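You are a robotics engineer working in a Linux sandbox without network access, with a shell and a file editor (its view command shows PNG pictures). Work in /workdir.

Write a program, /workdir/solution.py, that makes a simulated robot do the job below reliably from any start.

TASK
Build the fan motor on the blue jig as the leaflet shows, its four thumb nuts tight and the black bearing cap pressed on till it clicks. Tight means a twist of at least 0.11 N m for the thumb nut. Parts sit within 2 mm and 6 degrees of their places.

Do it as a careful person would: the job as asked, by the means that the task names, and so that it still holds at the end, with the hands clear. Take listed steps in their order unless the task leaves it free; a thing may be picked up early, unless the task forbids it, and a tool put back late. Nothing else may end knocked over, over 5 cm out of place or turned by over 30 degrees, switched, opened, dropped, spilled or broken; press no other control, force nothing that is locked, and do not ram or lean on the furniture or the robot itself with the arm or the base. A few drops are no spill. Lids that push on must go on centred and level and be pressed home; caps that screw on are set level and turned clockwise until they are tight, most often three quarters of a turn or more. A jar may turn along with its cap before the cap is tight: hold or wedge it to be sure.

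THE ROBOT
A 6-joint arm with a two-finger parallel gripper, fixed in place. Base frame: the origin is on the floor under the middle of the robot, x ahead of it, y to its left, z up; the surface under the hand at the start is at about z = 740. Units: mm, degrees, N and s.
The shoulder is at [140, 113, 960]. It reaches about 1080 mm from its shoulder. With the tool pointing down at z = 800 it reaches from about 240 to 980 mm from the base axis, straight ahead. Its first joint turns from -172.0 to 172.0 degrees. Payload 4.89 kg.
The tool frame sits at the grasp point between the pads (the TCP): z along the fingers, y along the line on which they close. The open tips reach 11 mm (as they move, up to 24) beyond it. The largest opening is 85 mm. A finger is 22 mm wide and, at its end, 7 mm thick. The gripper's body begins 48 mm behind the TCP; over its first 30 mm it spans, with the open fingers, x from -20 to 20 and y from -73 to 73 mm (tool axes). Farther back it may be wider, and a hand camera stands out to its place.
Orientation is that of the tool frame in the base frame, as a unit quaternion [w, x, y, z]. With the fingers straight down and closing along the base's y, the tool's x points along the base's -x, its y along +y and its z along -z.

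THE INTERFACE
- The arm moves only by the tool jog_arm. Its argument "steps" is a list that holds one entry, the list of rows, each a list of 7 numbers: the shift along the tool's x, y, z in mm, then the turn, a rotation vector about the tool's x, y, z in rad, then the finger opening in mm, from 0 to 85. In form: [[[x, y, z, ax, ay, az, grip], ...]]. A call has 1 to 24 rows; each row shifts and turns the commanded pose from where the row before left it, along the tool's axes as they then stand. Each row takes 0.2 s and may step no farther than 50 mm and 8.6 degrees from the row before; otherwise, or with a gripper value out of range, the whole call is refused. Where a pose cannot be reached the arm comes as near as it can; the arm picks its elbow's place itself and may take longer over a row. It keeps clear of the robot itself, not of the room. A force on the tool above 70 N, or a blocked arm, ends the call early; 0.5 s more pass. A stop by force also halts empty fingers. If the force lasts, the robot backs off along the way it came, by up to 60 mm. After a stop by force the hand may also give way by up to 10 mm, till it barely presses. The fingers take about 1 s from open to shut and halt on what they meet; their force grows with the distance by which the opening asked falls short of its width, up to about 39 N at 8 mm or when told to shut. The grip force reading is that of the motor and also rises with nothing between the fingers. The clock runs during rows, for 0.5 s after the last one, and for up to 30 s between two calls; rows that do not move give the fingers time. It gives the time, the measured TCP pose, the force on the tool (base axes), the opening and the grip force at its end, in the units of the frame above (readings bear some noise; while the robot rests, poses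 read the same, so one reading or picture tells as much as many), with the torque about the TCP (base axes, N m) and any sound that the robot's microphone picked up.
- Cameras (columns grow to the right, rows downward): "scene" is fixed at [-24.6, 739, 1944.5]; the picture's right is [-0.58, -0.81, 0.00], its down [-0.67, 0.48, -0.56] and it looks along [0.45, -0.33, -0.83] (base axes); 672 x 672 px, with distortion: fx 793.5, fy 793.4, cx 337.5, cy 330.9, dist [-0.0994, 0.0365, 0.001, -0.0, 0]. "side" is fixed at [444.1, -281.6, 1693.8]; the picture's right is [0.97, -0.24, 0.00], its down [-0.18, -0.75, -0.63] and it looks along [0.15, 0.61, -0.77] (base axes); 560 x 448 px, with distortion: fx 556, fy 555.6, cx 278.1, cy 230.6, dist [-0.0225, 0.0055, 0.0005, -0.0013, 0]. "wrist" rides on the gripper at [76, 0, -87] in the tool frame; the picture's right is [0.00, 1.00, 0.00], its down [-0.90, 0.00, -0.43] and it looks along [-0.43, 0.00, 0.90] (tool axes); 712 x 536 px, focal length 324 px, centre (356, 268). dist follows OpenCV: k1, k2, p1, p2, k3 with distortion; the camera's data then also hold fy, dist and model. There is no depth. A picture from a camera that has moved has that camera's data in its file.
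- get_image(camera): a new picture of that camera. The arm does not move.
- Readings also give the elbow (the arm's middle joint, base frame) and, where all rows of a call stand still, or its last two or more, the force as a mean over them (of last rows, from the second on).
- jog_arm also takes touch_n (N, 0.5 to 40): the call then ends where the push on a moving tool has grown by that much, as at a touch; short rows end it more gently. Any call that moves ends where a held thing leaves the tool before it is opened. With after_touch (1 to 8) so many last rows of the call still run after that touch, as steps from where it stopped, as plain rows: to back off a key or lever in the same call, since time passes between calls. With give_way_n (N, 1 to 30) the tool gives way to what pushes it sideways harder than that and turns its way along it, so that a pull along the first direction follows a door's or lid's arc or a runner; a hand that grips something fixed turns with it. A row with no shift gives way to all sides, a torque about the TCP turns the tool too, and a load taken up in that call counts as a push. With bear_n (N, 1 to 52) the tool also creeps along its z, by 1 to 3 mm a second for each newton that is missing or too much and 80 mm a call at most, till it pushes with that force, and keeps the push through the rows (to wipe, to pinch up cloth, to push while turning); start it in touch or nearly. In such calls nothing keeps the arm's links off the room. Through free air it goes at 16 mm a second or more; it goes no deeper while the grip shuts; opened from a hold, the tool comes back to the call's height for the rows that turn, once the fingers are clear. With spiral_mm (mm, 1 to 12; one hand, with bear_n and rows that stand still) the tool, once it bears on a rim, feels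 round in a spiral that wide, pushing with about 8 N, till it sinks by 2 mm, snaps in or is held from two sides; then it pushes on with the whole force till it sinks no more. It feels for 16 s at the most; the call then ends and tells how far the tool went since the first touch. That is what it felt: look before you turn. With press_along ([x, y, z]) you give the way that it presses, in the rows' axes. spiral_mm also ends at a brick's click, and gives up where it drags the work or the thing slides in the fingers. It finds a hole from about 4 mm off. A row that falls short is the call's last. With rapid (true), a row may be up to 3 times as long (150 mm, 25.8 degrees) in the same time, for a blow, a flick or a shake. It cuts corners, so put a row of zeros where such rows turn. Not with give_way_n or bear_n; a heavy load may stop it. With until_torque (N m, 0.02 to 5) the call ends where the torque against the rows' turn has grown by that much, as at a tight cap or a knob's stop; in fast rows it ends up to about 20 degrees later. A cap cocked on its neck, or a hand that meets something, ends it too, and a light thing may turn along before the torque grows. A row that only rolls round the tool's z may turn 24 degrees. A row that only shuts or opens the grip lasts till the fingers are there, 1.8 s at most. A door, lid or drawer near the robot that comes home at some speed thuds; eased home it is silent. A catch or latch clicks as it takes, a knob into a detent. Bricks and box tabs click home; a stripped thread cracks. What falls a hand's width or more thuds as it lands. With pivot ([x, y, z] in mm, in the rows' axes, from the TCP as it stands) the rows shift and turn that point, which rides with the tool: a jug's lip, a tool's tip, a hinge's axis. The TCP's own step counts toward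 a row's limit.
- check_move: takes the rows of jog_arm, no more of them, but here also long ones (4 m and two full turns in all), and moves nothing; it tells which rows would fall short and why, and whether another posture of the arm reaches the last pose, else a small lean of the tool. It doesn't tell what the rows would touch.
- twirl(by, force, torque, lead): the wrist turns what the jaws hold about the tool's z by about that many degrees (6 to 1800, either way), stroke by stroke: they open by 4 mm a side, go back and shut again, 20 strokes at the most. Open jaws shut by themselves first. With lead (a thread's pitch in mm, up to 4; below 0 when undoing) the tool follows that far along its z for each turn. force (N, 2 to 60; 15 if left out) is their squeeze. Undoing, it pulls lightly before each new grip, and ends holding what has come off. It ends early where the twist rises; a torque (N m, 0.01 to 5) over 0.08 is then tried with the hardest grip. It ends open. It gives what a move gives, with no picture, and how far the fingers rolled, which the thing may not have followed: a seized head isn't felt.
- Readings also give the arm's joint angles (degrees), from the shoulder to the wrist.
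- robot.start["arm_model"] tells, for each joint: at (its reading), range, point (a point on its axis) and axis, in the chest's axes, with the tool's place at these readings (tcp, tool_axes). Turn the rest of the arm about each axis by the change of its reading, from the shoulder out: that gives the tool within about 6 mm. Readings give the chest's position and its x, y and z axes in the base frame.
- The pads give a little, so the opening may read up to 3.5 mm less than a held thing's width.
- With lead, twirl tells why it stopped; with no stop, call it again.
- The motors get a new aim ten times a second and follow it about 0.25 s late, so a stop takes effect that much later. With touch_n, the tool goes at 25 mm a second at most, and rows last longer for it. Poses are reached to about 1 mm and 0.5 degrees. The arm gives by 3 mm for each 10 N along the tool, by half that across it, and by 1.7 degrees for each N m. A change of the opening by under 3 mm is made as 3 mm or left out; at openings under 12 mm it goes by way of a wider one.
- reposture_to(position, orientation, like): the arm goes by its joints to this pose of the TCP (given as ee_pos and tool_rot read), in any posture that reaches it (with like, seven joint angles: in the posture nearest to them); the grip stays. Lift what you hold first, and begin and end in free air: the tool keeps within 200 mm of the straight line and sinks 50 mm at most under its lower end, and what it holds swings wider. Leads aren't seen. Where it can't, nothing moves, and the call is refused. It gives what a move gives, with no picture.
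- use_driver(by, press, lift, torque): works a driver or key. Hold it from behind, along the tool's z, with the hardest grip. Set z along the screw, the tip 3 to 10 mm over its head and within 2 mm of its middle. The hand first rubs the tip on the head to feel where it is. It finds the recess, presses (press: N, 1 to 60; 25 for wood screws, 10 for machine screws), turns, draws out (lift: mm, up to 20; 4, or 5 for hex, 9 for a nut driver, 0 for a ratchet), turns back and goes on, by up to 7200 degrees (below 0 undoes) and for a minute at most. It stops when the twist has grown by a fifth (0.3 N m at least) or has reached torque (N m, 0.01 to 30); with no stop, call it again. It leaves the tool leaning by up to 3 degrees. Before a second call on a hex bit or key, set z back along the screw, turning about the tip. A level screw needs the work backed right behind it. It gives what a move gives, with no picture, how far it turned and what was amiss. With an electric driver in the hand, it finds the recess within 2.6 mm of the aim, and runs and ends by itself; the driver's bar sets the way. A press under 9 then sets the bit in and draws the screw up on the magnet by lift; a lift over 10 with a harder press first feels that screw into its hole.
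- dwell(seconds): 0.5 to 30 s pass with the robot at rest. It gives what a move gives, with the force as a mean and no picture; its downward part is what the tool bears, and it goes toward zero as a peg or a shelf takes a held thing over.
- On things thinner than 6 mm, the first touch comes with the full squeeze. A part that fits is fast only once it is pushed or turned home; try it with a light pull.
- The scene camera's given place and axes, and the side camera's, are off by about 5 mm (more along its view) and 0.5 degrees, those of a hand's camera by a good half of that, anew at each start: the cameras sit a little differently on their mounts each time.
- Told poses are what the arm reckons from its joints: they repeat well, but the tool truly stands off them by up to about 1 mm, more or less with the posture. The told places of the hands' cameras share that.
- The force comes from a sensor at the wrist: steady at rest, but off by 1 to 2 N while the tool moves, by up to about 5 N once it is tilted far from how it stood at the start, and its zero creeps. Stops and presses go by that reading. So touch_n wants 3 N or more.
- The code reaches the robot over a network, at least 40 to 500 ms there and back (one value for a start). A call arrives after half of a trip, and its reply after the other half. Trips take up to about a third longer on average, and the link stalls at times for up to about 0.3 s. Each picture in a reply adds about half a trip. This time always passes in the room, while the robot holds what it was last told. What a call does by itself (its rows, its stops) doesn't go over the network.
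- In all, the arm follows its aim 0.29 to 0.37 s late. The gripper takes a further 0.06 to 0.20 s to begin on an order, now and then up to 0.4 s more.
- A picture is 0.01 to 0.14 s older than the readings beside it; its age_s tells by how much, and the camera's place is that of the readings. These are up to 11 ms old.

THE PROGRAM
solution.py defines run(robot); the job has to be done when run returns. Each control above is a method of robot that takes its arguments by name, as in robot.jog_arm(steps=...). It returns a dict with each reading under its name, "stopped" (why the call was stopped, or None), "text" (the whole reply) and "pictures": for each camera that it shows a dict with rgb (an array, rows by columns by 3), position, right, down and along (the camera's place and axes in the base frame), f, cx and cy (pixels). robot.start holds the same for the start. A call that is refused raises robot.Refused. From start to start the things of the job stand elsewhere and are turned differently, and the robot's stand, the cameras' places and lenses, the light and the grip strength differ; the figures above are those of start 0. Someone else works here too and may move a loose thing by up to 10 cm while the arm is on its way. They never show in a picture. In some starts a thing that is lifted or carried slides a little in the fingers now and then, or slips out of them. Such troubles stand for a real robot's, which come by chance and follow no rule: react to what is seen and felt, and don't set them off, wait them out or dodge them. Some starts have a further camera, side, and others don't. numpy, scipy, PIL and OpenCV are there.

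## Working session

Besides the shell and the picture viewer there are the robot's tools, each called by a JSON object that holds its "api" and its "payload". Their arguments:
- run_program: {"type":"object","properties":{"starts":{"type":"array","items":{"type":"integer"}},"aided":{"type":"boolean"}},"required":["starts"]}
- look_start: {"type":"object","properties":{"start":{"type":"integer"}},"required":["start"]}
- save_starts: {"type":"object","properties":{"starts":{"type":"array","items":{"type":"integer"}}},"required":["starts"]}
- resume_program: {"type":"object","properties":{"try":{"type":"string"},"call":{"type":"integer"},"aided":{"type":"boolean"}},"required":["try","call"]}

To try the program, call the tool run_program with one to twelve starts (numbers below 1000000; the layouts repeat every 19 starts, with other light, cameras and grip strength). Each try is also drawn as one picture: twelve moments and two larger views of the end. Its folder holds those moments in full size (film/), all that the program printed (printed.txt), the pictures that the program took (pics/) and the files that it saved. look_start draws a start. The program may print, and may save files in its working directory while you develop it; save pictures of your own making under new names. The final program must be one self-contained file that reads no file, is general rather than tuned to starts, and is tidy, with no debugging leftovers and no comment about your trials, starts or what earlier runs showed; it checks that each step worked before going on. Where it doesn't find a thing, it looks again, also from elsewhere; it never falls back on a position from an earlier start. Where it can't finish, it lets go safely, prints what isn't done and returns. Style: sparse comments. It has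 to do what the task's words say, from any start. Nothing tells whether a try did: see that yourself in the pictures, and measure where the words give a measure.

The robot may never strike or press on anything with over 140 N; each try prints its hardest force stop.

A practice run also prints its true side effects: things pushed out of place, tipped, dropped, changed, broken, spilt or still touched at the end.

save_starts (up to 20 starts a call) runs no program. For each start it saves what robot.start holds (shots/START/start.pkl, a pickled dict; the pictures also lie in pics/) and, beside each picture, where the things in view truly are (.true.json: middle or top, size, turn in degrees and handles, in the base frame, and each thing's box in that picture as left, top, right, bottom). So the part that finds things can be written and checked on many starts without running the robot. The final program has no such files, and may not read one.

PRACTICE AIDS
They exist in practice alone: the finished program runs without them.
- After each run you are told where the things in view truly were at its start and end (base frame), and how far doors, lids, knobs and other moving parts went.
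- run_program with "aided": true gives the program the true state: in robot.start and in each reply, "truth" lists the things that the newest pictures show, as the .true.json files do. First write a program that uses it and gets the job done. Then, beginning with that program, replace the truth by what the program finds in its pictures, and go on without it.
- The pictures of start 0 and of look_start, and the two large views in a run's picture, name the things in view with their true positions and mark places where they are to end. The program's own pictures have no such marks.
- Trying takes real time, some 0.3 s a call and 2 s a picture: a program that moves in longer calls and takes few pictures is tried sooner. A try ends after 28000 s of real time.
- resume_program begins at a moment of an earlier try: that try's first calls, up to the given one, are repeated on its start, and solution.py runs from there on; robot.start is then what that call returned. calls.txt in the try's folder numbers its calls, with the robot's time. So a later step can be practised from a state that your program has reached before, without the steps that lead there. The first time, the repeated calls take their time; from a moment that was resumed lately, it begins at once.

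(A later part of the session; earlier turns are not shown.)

{"api": "run_program", "payload": {"starts": [3,6,14,5], "aided": true}}

```text
start 3: the program ran to its end; ended at 231 s after 187 calls; force stops 0; side effects: mo rotor is still touched; picture: runs/022_start3/film.png
truly, at the start (base frame, mm): motor jig middle [670.0, 215.0, 752.0], turned -90.0 degrees; rear end shield middle [579.0, 426.0, 776.0], turned -95.0 degrees; wound stator middle [686.0, 417.0, 762.0], turned -95.0 degrees; rotor middle [706.0, -30.0, 798.0], turned -90.0 degrees; spacer sleeve middle [706.0, 32.0, 749.0], turned -90.0 degrees; front end shield middle [694.0, 513.0, 754.0], turned -95.0 degrees; felt oil ring middle [566.0, 547.0, 750.0], turned -95.0 degrees; bronze bush middle [640.0, 32.0, 753.0], turned -90.0 degrees; felt oil ring middle [606.0, 496.0, 750.0], turned -95.0 degrees; bronze bush middle [640.0, -30.0, 753.0], turned -90.0 degrees; bearing cap middle [706.0, -92.0, 754.0], turned -90.0 degrees; thumb nut middle [574.0, 32.0, 751.0], turned -90.0 degrees; thumb nut middle [574.0, -30.0, 751.0], turned -90.0 degrees; thumb nut middle [574.0, -92.0, 751.0], turned -90.0 degrees; thumb nut middle [640.0, -92.0, 751.0], turned -90.0 degrees; motor casting tray middle [636.0, 469.0, 746.0], turned -95.0 degrees
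truly, at the end (base frame, mm): motor jig middle [670.0, 215.0, 752.0], turned -90.0 degrees; rear end shield middle [670.0, 215.0, 790.0], turned -90.0 degrees; wound stator middle [670.0, 214.0, 790.0], turned -90.0 degrees; rotor middle [670.0, 214.0, 815.0], turned -90.0 degrees; spacer sleeve middle [706.0, 32.0, 749.0], turned -90.0 degrees; front end shield middle [694.0, 513.0, 754.0], turned -95.0 degrees; felt oil ring middle [566.0, 547.0, 750.0], turned -95.0 degrees; bronze bush middle [640.0, -30.0, 753.0], turned -90.0 degrees; bearing cap middle [706.0, -92.0, 754.0], turned -90.0 degrees; thumb nut middle [574.0, 32.0, 751.0], turned -90.0 degrees; thumb nut middle [574.0, -30.0, 751.0], turned -90.0 degrees; thumb nut middle [574.0, -92.0, 751.0], turned -90.0 degrees; thumb nut middle [640.0, -92.0, 751.0], turned -90.0 degrees; rotor tray middle [640.0, -30.0, 751.0], turned -90.0 degrees; motor casting tray middle [636.0, 469.0, 746.0], turned -95.0 degrees; motor leaflet middle [976.0, 235.0, 873.0], turned -95.0 degrees
FAIL 4 Trouble('the rotor would not go into its place')

start 6: the program ran to its end; ended at 211 s after 178 calls; force stops 0; side effects: mo rotor is still touched; picture: runs/022_start6/film.png
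truly, at the start (base frame, mm): motor jig middle [720.0, 215.0, 752.0], turned -90.0 degrees; rear end shield middle [632.0, 410.0, 776.0], turned -93.0 degrees; wound stator middle [739.0, 404.0, 762.0], turned -93.0 degrees; rotor middle [756.0, -49.0, 798.0], turned -89.0 degrees; spacer sleeve middle [755.0, 13.0, 749.0], turned -89.0 degrees; front end shield middle [745.0, 500.0, 754.0], turned -93.0 degrees; felt oil ring middle [617.0, 531.0, 750.0], turned -93.0 degrees; bronze bush middle [689.0, 12.0, 753.0], turned -89.0 degrees; felt oil ring middle [658.0, 481.0, 750.0], turned -93.0 degrees; bronze bush middle [690.0, -50.0, 753.0], turned -89.0 degrees; bearing cap middle [757.0, -111.0, 754.0], turned -89.0 degrees; thumb nut middle [623.0, 11.0, 751.0], turned -89.0 degrees; thumb nut middle [624.0, -51.0, 751.0], turned -89.0 degrees; thumb nut middle [625.0, -113.0, 751.0], turned -89.0 degrees; thumb nut middle [691.0, -112.0, 751.0], turned -89.0 degrees; rotor tray middle [690.0, -50.0, 751.0], turned -89.0 degrees
truly, at the end (base frame, mm): motor jig middle [720.0, 215.0, 752.0], turned -90.0 degrees; rear end shield middle [720.0, 215.0, 790.0], turned -90.0 degrees; wound stator middle [719.0, 214.0, 790.0], turned -90.0 degrees; rotor middle [719.0, 214.0, 815.0], turned -89.0 degrees; spacer sleeve middle [755.0, 13.0, 749.0], turned -89.0 degrees; front end shield middle [745.0, 500.0, 754.0], turned -93.0 degrees; felt oil ring middle [617.0, 531.0, 750.0], turned -93.0 degrees; bronze bush middle [690.0, -50.0, 753.0], turned -89.0 degrees; bearing cap middle [757.0, -111.0, 754.0], turned -89.0 degrees; thumb nut middle [623.0, 11.0, 751.0], turned -89.0 degrees; thumb nut middle [624.0, -51.0, 751.0], turned -89.0 degrees;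 thumb nut middle [625.0, -113.0, 751.0], turned -89.0 degrees; thumb nut middle [691.0, -112.0, 751.0], turned -89.0 degrees; motor casting tray middle [688.0, 455.0, 746.0], turned -93.0 degrees; rotor tray middle [690.0, -50.0, 751.0], turned -89.0 degrees; motor leaflet middle [1032.0, 244.0, 873.0], turned -89.0 degrees
FAIL 4 Trouble('the rotor would not go into its place')

start 14: the program ran to its end; ended at 203 s after 157 calls; force stops 0; side effects: none; picture: runs/022_start14/film.png
truly, at the start (base frame, mm): motor jig middle [820.0, 315.0, 752.0], turned -90.0 degrees; rear end shield middle [709.0, 516.0, 776.0], turned -94.0 degrees; wound stator middle [817.0, 508.0, 762.0], turned -94.0 degrees; rotor middle [856.0, 70.0, 798.0], turned -90.0 degrees; spacer sleeve middle [856.0, 132.0, 749.0], turned -90.0 degrees; front end shield middle [824.0, 604.0, 754.0], turned -94.0 degrees; felt oil ring middle [696.0, 637.0, 750.0], turned -94.0 degrees; bronze bush middle [790.0, 132.0, 753.0], turned -90.0 degrees; felt oil ring middle [736.0, 586.0, 750.0], turned -94.0 degrees; bronze bush middle [790.0, 70.0, 753.0], turned -90.0 degrees; bearing cap middle [856.0, 8.0, 754.0], turned -90.0 degrees; thumb nut middle [724.0, 132.0, 751.0], turned -90.0 degrees; thumb nut middle [724.0, 70.0, 751.0], turned -90.0 degrees; thumb nut middle [724.0, 8.0, 751.0], turned -90.0 degrees; thumb nut middle [790.0, 8.0, 751.0], turned -90.0 degrees
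truly, at the end (base frame, mm): motor jig middle [820.0, 315.0, 752.0], turned -90.0 degrees; rear end shield middle [820.0, 315.0, 790.0], turned -90.0 degrees; wound stator middle [817.0, 508.0, 762.0], turned -94.0 degrees; rotor middle [856.0, 70.0, 798.0], turned -90.0 degrees; spacer sleeve middle [856.0, 132.0, 749.0], turned -90.0 degrees; front end shield middle [824.0, 604.0, 754.0], turned -94.0 degrees; felt oil ring middle [696.0, 637.0, 750.0], turned -94.0 degrees; bronze bush middle [795.0, 166.0, 754.0], turned -114.0 degrees; felt oil ring middle [820.0, 314.0, 767.0], turned -98.0 degrees; bronze bush middle [790.0, 70.0, 753.0], turned -90.0 degrees; bearing cap middle [856.0, 8.0, 754.0], turned -90.0 degrees; thumb nut middle [724.0, 132.0, 751.0], turned -90.0 degrees; thumb nut middle [724.0, 70.0, 751.0], turned -90.0 degrees; thumb nut middle [724.0, 8.0, 751.0], turned -90.0 degrees; thumb nut middle [790.0, 8.0, 751.0], turned -90.0 degrees; rotor tray middle [790.0, 70.0, 751.0], turned -90.0 degrees
FAIL 2 Trouble('the bronze bush could not be fitted')

start 5: the program ran to its end; ended at 270 s after 193 calls; force stops 0; side effects: mo rotor is still touched; picture: runs/022_start5/film.png
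truly, at the start (base frame, mm): motor jig middle [820.0, 315.0, 752.0], turned -90.0 degrees; rear end shield middle [730.0, 513.0, 776.0], turned -86.0 degrees; wound stator middle [837.0, 519.0, 762.0], turned -86.0 degrees; rotor middle [856.0, 70.0, 798.0], turned -90.0 degrees; spacer sleeve middle [856.0, 132.0, 749.0], turned -90.0 degrees; front end shield middle [831.0, 615.0, 754.0], turned -86.0 degrees; felt oil ring middle [700.0, 631.0, 750.0], turned -86.0 degrees; bronze bush middle [790.0, 132.0, 753.0], turned -90.0 degrees; felt oil ring middle [747.0, 586.0, 750.0], turned -86.0 degrees; bronze bush middle [790.0, 70.0, 753.0], turned -90.0 degrees; bearing cap middle [856.0, 8.0, 754.0], turned -90.0 degrees; thumb nut middle [724.0, 132.0, 751.0], turned -90.0 degrees; thumb nut middle [724.0, 70.0, 751.0], turned -90.0 degrees; thumb nut middle [724.0, 8.0, 751.0], turned -90.0 degrees; thumb nut middle [790.0, 8.0, 751.0], turned -90.0 degrees
truly, at the end (base frame, mm): motor jig middle [820.0, 315.0, 752.0], turned -90.0 degrees; rear end shield middle [820.0, 315.0, 790.0], turned -90.0 degrees; wound stator middle [819.0, 314.0, 790.0], turned -90.0 degrees; rotor middle [819.0, 314.0, 815.0], turned -81.0 degrees; spacer sleeve middle [856.0, 132.0, 749.0], turned -90.0 degrees; front end shield middle [831.0, 615.0, 754.0], turned -86.0 degrees; felt oil ring middle [700.0, 631.0, 750.0], turned -86.0 degrees; bronze bush middle [790.0, 70.0, 753.0], turned -90.0 degrees; bearing cap middle [856.0, 8.0, 754.0], turned -90.0 degrees; thumb nut middle [724.0, 132.0, 751.0], turned -90.0 degrees; thumb nut middle [724.0, 70.0, 751.0], turned -90.0 degrees; thumb nut middle [724.0, 8.0, 751.0], turned -90.0 degrees; thumb nut middle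 [790.0, 8.0, 751.0], turned -90.0 degrees; rotor tray middle [790.0, 70.0, 751.0], turned -90.0 degrees; motor casting tray middle [780.0, 564.0, 746.0], turned -86.0 degrees; motor leaflet middle [1098.0, 284.0, 873.0], turned -102.0 degrees
FAIL 4 Trouble('the rotor would not go into its place')
```

```bash
cd /workdir; cut -c1-170 runs/022_start3/log.txt | head -90; echo; sed -n '/step 2/,$p' runs/022_start14/log.txt | cut -c1-170 | head -30
```

```text
<2><4><6><8><10><12>jig [669.85 214.09 757.78   0.06] mount [ 1.6  -1.11 -3.77] [0.02 0.24 0.22] share 0.88 shift [-0.47 -0.92 -0.05]
--- step 0 call 12 t 19.9
<14>  motor [ 0.34 -0.07  0.    0.07] 0.84 jig [ 0.34 -0.07  0.    0.07] 0.84
<16>  stock [('nut', 575, -30), ('slee', 707, 32), ('nut', 575, 32), ('bush', 641, 32), ('nut', 641, -92), ('nut', 575, -92), ('roto', 707, -30), ('bush', 641, -30), ('ca
<18>  stock [('shie', 695, 513), ('stat', 687, 417), ('shie', 579, 426), ('ring', 607, 496), ('ring', 567, 547)]
<20>rear end shield above [579.25 426.01 744.13  -4.51] 0.98 [true [579.0, 426.0] foot -13.8 yaw -95.0 tilt 0]
<23>  down [-4.51 -0.    0.  ] 72 [ 0.44  0.36  0.   -0.71] 0.62 
<25>  gripped 58.1 20.0 [-0.4   0.16 26.87] 0.55
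  carry at 47.0
<27>  in hand 0.25 0.47 58.1 19.6 [true [620.0, 330.0] foot 29.2 yaw -95.0 tilt 0]
<29>  in hand 0.25 0.54 58.1 19.8 [true [669.0, 215.0] foot 19.2 yaw -89.0 tilt 0]
  jig [ 0.3   0.09  0.   -0.07] 0.7
  start [ 0.12 -0.17 -0.3 ]
  lowered [0.32 0.33 0.5 ] [0.4 0.1 1.5]
<32>  in hand 0.25 0.6 58.1 19.9 [true [670.0, 215.0] foot 0.2 yaw -89.0 tilt 0]
<36>  seated [0.79 0.13 0.   0.93] 0.81 [ 24.9    0.04 121.74] [true [670.0, 215.0] foot 0.2 yaw -89.0 tilt 0]
--- step 1 call 36 t 56.1
<38>  motor [-0.2  -0.04  0.    1.01] 0.97 jig [-0.27 -0.08  0.   -0.07] 0.93
<40>felt oil ring above [606.68 496.02 744.13   0.  ] 0.99 [true [606.0, 496.0] foot -13.8 yaw -95.0 tilt 0]
<43>  down [-0. -0.  0.] 36 [1.53 0.4  0.   0.  ] 0.03 
<45>  stock [('shie', 695, 513), ('stat', 687, 417), ('ring', 561, 408), ('ring', 567, 547)]
<47>  motor [0.27 0.1  0.   0.93] 0.97 jig [0.21 0.05 0.   0.03] 0.92
<49>felt oil ring above [561.02 407.92 744.13   0.  ] 1.0 [true [561.0, 408.0] foot -13.8 yaw -89.0 tilt 0]
<52>  down [-0. -0.  0.] 36 [-0.11 -0.01  0.    0.  ] 0.95 
<54>  gripped 20.0 2.1 [ 0.32  0.7  29.97] 0.59
  carry at 35.0
<56>  in hand -0.25 0.48 20.0 2.0 [true [608.0, 323.0] foot 17.2 yaw -89.0 tilt 1]
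<58>  in hand -0.25 0.51 20.0 2.8 [true [670.0, 214.0] foot 77.2 yaw -88.0 tilt 1]
  jig [ 0.68 -0.09  0.    0.03] 0.91
  start [ 0.54 -0.18  0.4 ]
  lowered [ 0.24 -0.18  0.4 ] [ 0.3 -0.4  0.8]
<62>  in hand -0.75 0.53 20.0 2.6 [true [670.0, 214.0] foot 3.2 yaw -88.0 tilt 1]
<66>  seated [ 0.94 -0.97  0.    0.  ] 0.87 [ 41.51   0.21 208.77] [true [671.0, 214.0] foot 3.2 yaw -90.0 tilt 0]
--- step 2 call 66 t 94.0
<68>  motor [ 0.2  -0.27  0.   -0.12] 0.98 jig [-0.2  0.1  0.  -0. ] 0.97
<70>bronze bush above [640.48  31.75 744.13   0.  ] 0.82 [true [640.0, 32.0] foot -13.8 yaw -90.0 tilt 0]
<73>  down [-0. -0.  0.] 32 [0.18 0.09 0.   0.  ] 0.78 
<75>  gripped 18.1 19.0 [-0.24  0.06 36.46] 0.68
  carry at 35.0
<77>  in hand -0.25 0.76 18.1 19.9 [true [650.0, 92.0] foot 17.2 yaw -90.0 tilt 0]
<79>  in hand -0.25 0.75 18.1 19.8 [true [670.0, 215.0] foot 76.2 yaw -90.0 tilt 0]
  jig [ 0.56 -0.04  0.    0.04] 0.9
  start [0.31 0.36 0.31]
  lowered [ 0.31 -0.24  0.31] [ 0.1 -0.5  1.3]
<82>  in hand -0.25 0.47 18.1 19.9 [true [670.0, 214.0] foot 3.2 yaw -90.0 tilt 0]
<86>  seated [ 0.37 -0.01  0.    0.  ] 0.68 [ 21.16   0.75 105.94] [true [670.0, 214.0] foot 3.2 yaw -90.0 tilt 0]
--- step 3 call 86 t 115.7
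<88>  motor [ 0.54 -0.26  0.   -0.07] 0.98 jig [ 0.13  0.04  0.   -0.02] 0.95
<90>wound stator above [686.78 417.02 744.13  -4.59] 1.02 [true [686.0, 417.0] foot -13.8 yaw -95.0 tilt 0]
<93>  down [-4.59 -0.    0.  ] 72 [-0.77  0.47  0.    0.09] 0.7 
<95>  gripped 58.1 19.7 [ 0.79 -0.06 23.02] 0.55
  carry at 35.0
<97>  in hand 0.0 0.57 58.1 19.9 [true [681.0, 339.0] foot 16.2 yaw -95.0 tilt 0]
<99>  in hand 0.0 0.57 58.1 19.9 [true [671.0, 215.0] foot 77.2 yaw -90.0 tilt 0]
  jig [ 0.63 -0.2   0.    0.04] 0.74
  start [-0.49  0.07  0.64]
  lowered [-0.19  0.47  0.24] [ 0.8 -0.4 -2.5]
<102>  in hand 0.0 0.3 58.1 20.0 [true [671.0, 215.0] foot 14.2 yaw -90.0 tilt 0]
<106>  seated [0.17 0.32 0.   0.07] 0.56 [16.56  0.85 96.36] [true [671.0, 215.0] foot 14.2 yaw -90.0 tilt 0]
--- step 4 call 106 t 141.4
<108>  motor [ 0.9  -0.06 14.   -0.31] 0.77 jig [ 0.03 -0.16  0.    0.02] 0.93
<110>rotor above [706.69 -29.84 744.13   0.  ] 0.99 [true [706.0, -30.0] foot -13.8 yaw -90.0 tilt 0]
<113>  down [-0. -0.  0.] 21.5 [ 0.33 -0.31  0.    0.  ] 0.72 
<115>  gripped 7.6 20.4 [-0.87  0.24 79.75] 0.89
  carry at 55.0
<117>  in hand 0.0 0.87 7.6 19.9 [true [688.0, 92.0] foot 37.2 yaw -90.0 tilt 1]
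<119>  in hand 0.0 0.86 7.6 19.5 [true [670.0, 216.0] foot 94.2 yaw -90.0 tilt 0]
  jig [ 0.42  0.1   0.   -0.  ] 0.89
  start [-0.53 -0.2  -0.28]
  lowered [0.07 0.   0.12] [ 0.1 -0.2  0.7]
<123>  in hand 3.25 0.57 7.6 19.3 [true [671.0, 215.0] foot 3.2 yaw -90.0 tilt 0]
<126>  in hand -3.25 0.86 7.6 19.5 [true [744.0, 215.0] foot 77.2 yaw -90.0 tilt 0]
  motor [ 0.86  0.01 14.   -0.24] 0.81 jig [ 0.02 -0.07  0.    0.  ] 0.91
<128>  in hand -0.75 0.78 7.6 20.4 [true [670.0, 215.0] foot 94.2 yaw -90.0 tilt 1]
  jig [ 0.4   0.    0.   -0.04] 0.88
  start [0.17 0.39 0.02]
  lowered [ 0.87 -0.11  0.52] [ 0.3 -0.5  1. ]
<132>  in hand 3.5 0.66 7.6 19.9 [true [671.0, 215.0] foot 3.2 yaw -90.0 tilt 1]
<135>  in hand -5.0 0.85 7.6 19.8 [true [743.0, 214.0] foot 76.2 yaw -90.0 tilt 0]
  motor [ 0.66  0.11 14.   -0.32] 0.83 jig [-0.04  0.16  0.   -0.02] 0.9
<137>  in hand 0.5 0.78 7.6 20.2 [true [670.0, 214.0] foot 96.2 yaw -90.0 tilt 1]
  jig [0.7  0.05 0.   0.03] 0.9
  start [ 0.66 -0.08 -0.48]
  lowered [ 0.62 -0.97 -0.98] [ 0.  -0.3 -0.9]
<141>  in hand 3.75 0.66 7.6 20.0 [true [671.0, 214.0] foot 3.2 yaw -90.0 tilt 1]
<144>  in hand -3.75 0.84 7.6 19.5 [true [743.0, 215.0] foot 78.2 yaw -90.0 tilt 1]
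  motor [ 0.51 -0.48 14.   -0.15] 0.76 jig [-0.   -0.05  0.    0.03] 0.9
<146>  in hand 0.25 0.78 7.6 19.8 [true [671.0, 215.0] foot 96.2 yaw -90.0 tilt 1]
  jig [ 0.11  0.03  0.   -0.22] 0.85
  start [ 0.6  -0.05 -0.18]

--- step 2 call 57 t 78.4
<59>  motor [ 0.17 -0.77  0.   -0.01] 0.95 jig [ 0.23 -0.25  0.    0.09] 0.77
<61>bronze bush above [790.22 132.9  743.59   0.  ] 0.86 [true [790.0, 132.0] foot -13.3 yaw -90.0 tilt 0]
<64>  down [-0. -0.  0.] 32 [ 0.63 -0.18  0.    0.  ] 0.76 
<66>  gripped 18.0 42.1 [-0.79 -0.1  36.37] 0.6
  carry at 35.0
  go stop stopped in row 5: the held thing left the tool; the commanded pose is  [-0.28 -0.41 -0.66]
<68>  in hand -18.0 0.02 0.0 25.1 [true [795.0, 166.0] foot -17.3 yaw -114.0 tilt 53]
  LOST [798.7 191.3 810.3]  [true [795.0, 166.0] foot -17.3 yaw -114.0 tilt 53]
  NOT SEATED
<72>  stock [('nut', 724, 133), ('slee', 857, 133), ('roto', 857, 71), ('bush', 790, 71), ('nut', 724, 9), ('cap', 856, 8), ('nut', 790, 9), ('nut', 724, 71), ('bush', 79
<74>  motor [-0.41  0.06  0.   -0.09] 0.97 jig [-0.35  0.52  0.   -0.12] 0.71
<76>bronze bush above [795.18 171.04 743.59   0.  ] 0.46 [true [795.0, 166.0] foot -17.3 yaw -114.0 tilt 53]
<79>  down [-0. -0.  0.] 32 [0.07 0.98 0.   0.  ] 0.16 
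<81>  stock [('nut', 724, 133), ('slee', 857, 133), ('roto', 857, 71), ('nut', 724, 9), ('cap', 856, 9), ('nut', 724, 71), ('nut', 790, 9), ('bush', 790, 71), ('bush', 79
<83>  motor [ 0.19 -0.4   0.    0.1 ] 0.96 jig [0.24 0.09 0.   0.03] 0.7
<85>bronze bush above [795.04 171.   743.59   0.  ] 0.45 [true [795.0, 166.0] foot -17.3 yaw -114.0 tilt 53]
<88>  down [-0. -0.  0.] 32 [0.75 0.86 0.   0.  ] 0.15 
<90>  stock [('nut', 724, 132), ('slee', 856, 132), ('roto', 857, 70), ('nut', 724, 8), ('cap', 856, 8), ('nut', 724, 71), ('nut', 790, 8), ('bush', 790, 70), ('bush', 79
<92>  motor [-0.06 -0.55  0.    0.01] 0.96 jig [ 0.22 -0.09  0.    0.  ] 0.55
<94>bronze bush above [794.9  171.19 743.59   0.  ] 0.47 [true [795.0, 166.0] foot -17.3 yaw -114.0 tilt 53]
<97>  down [-0. -0.  0.] 32 [0.67 0.67 0.   0.  ] 0.14 
<99>  stock [('nut', 724, 133), ('slee', 857, 133), ('roto', 857, 71), ('nut', 724, 8), ('cap', 856, 8), ('nut', 724, 71), ('bush', 790, 71), ('nut', 790, 8), ('bush', 79
<101>  motor [-0.16 -0.74  0.    0.  ] 0.96 jig [-0.26 -0.17  0.    0.04] 0.88
<103>bronze bush above [795.03 171.18 743.59   0.  ] 0.45 [true [795.0, 166.0] foot -17.3 yaw -114.0 tilt 53]
<106>  down [-0. -0.  0.] 32 [-3.36 -0.41  0.    0.  ] 0.13 
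<108>  stock [('nut', 724, 133), ('slee', 856, 133), ('roto', 857, 71), ('nut', 724, 9), ('cap', 856, 9), ('bush', 790, 71), ('nut', 724, 71), ('nut', 790, 9), ('bush', 7
<110>  motor [-0.3  -0.72  0.    0.02] 0.95 jig [ 0.21 -0.13  0.   -0.22] 0.81
<112>bronze bush above [794.99 171.36 743.59   0.  ] 0.48 [true [795.0, 166.0] foot -17.3 yaw -114.0 tilt 53]
<115>  down [-0. -0.  0.] 32 [0.57 0.86 0.   0.  ] 0.16 
```

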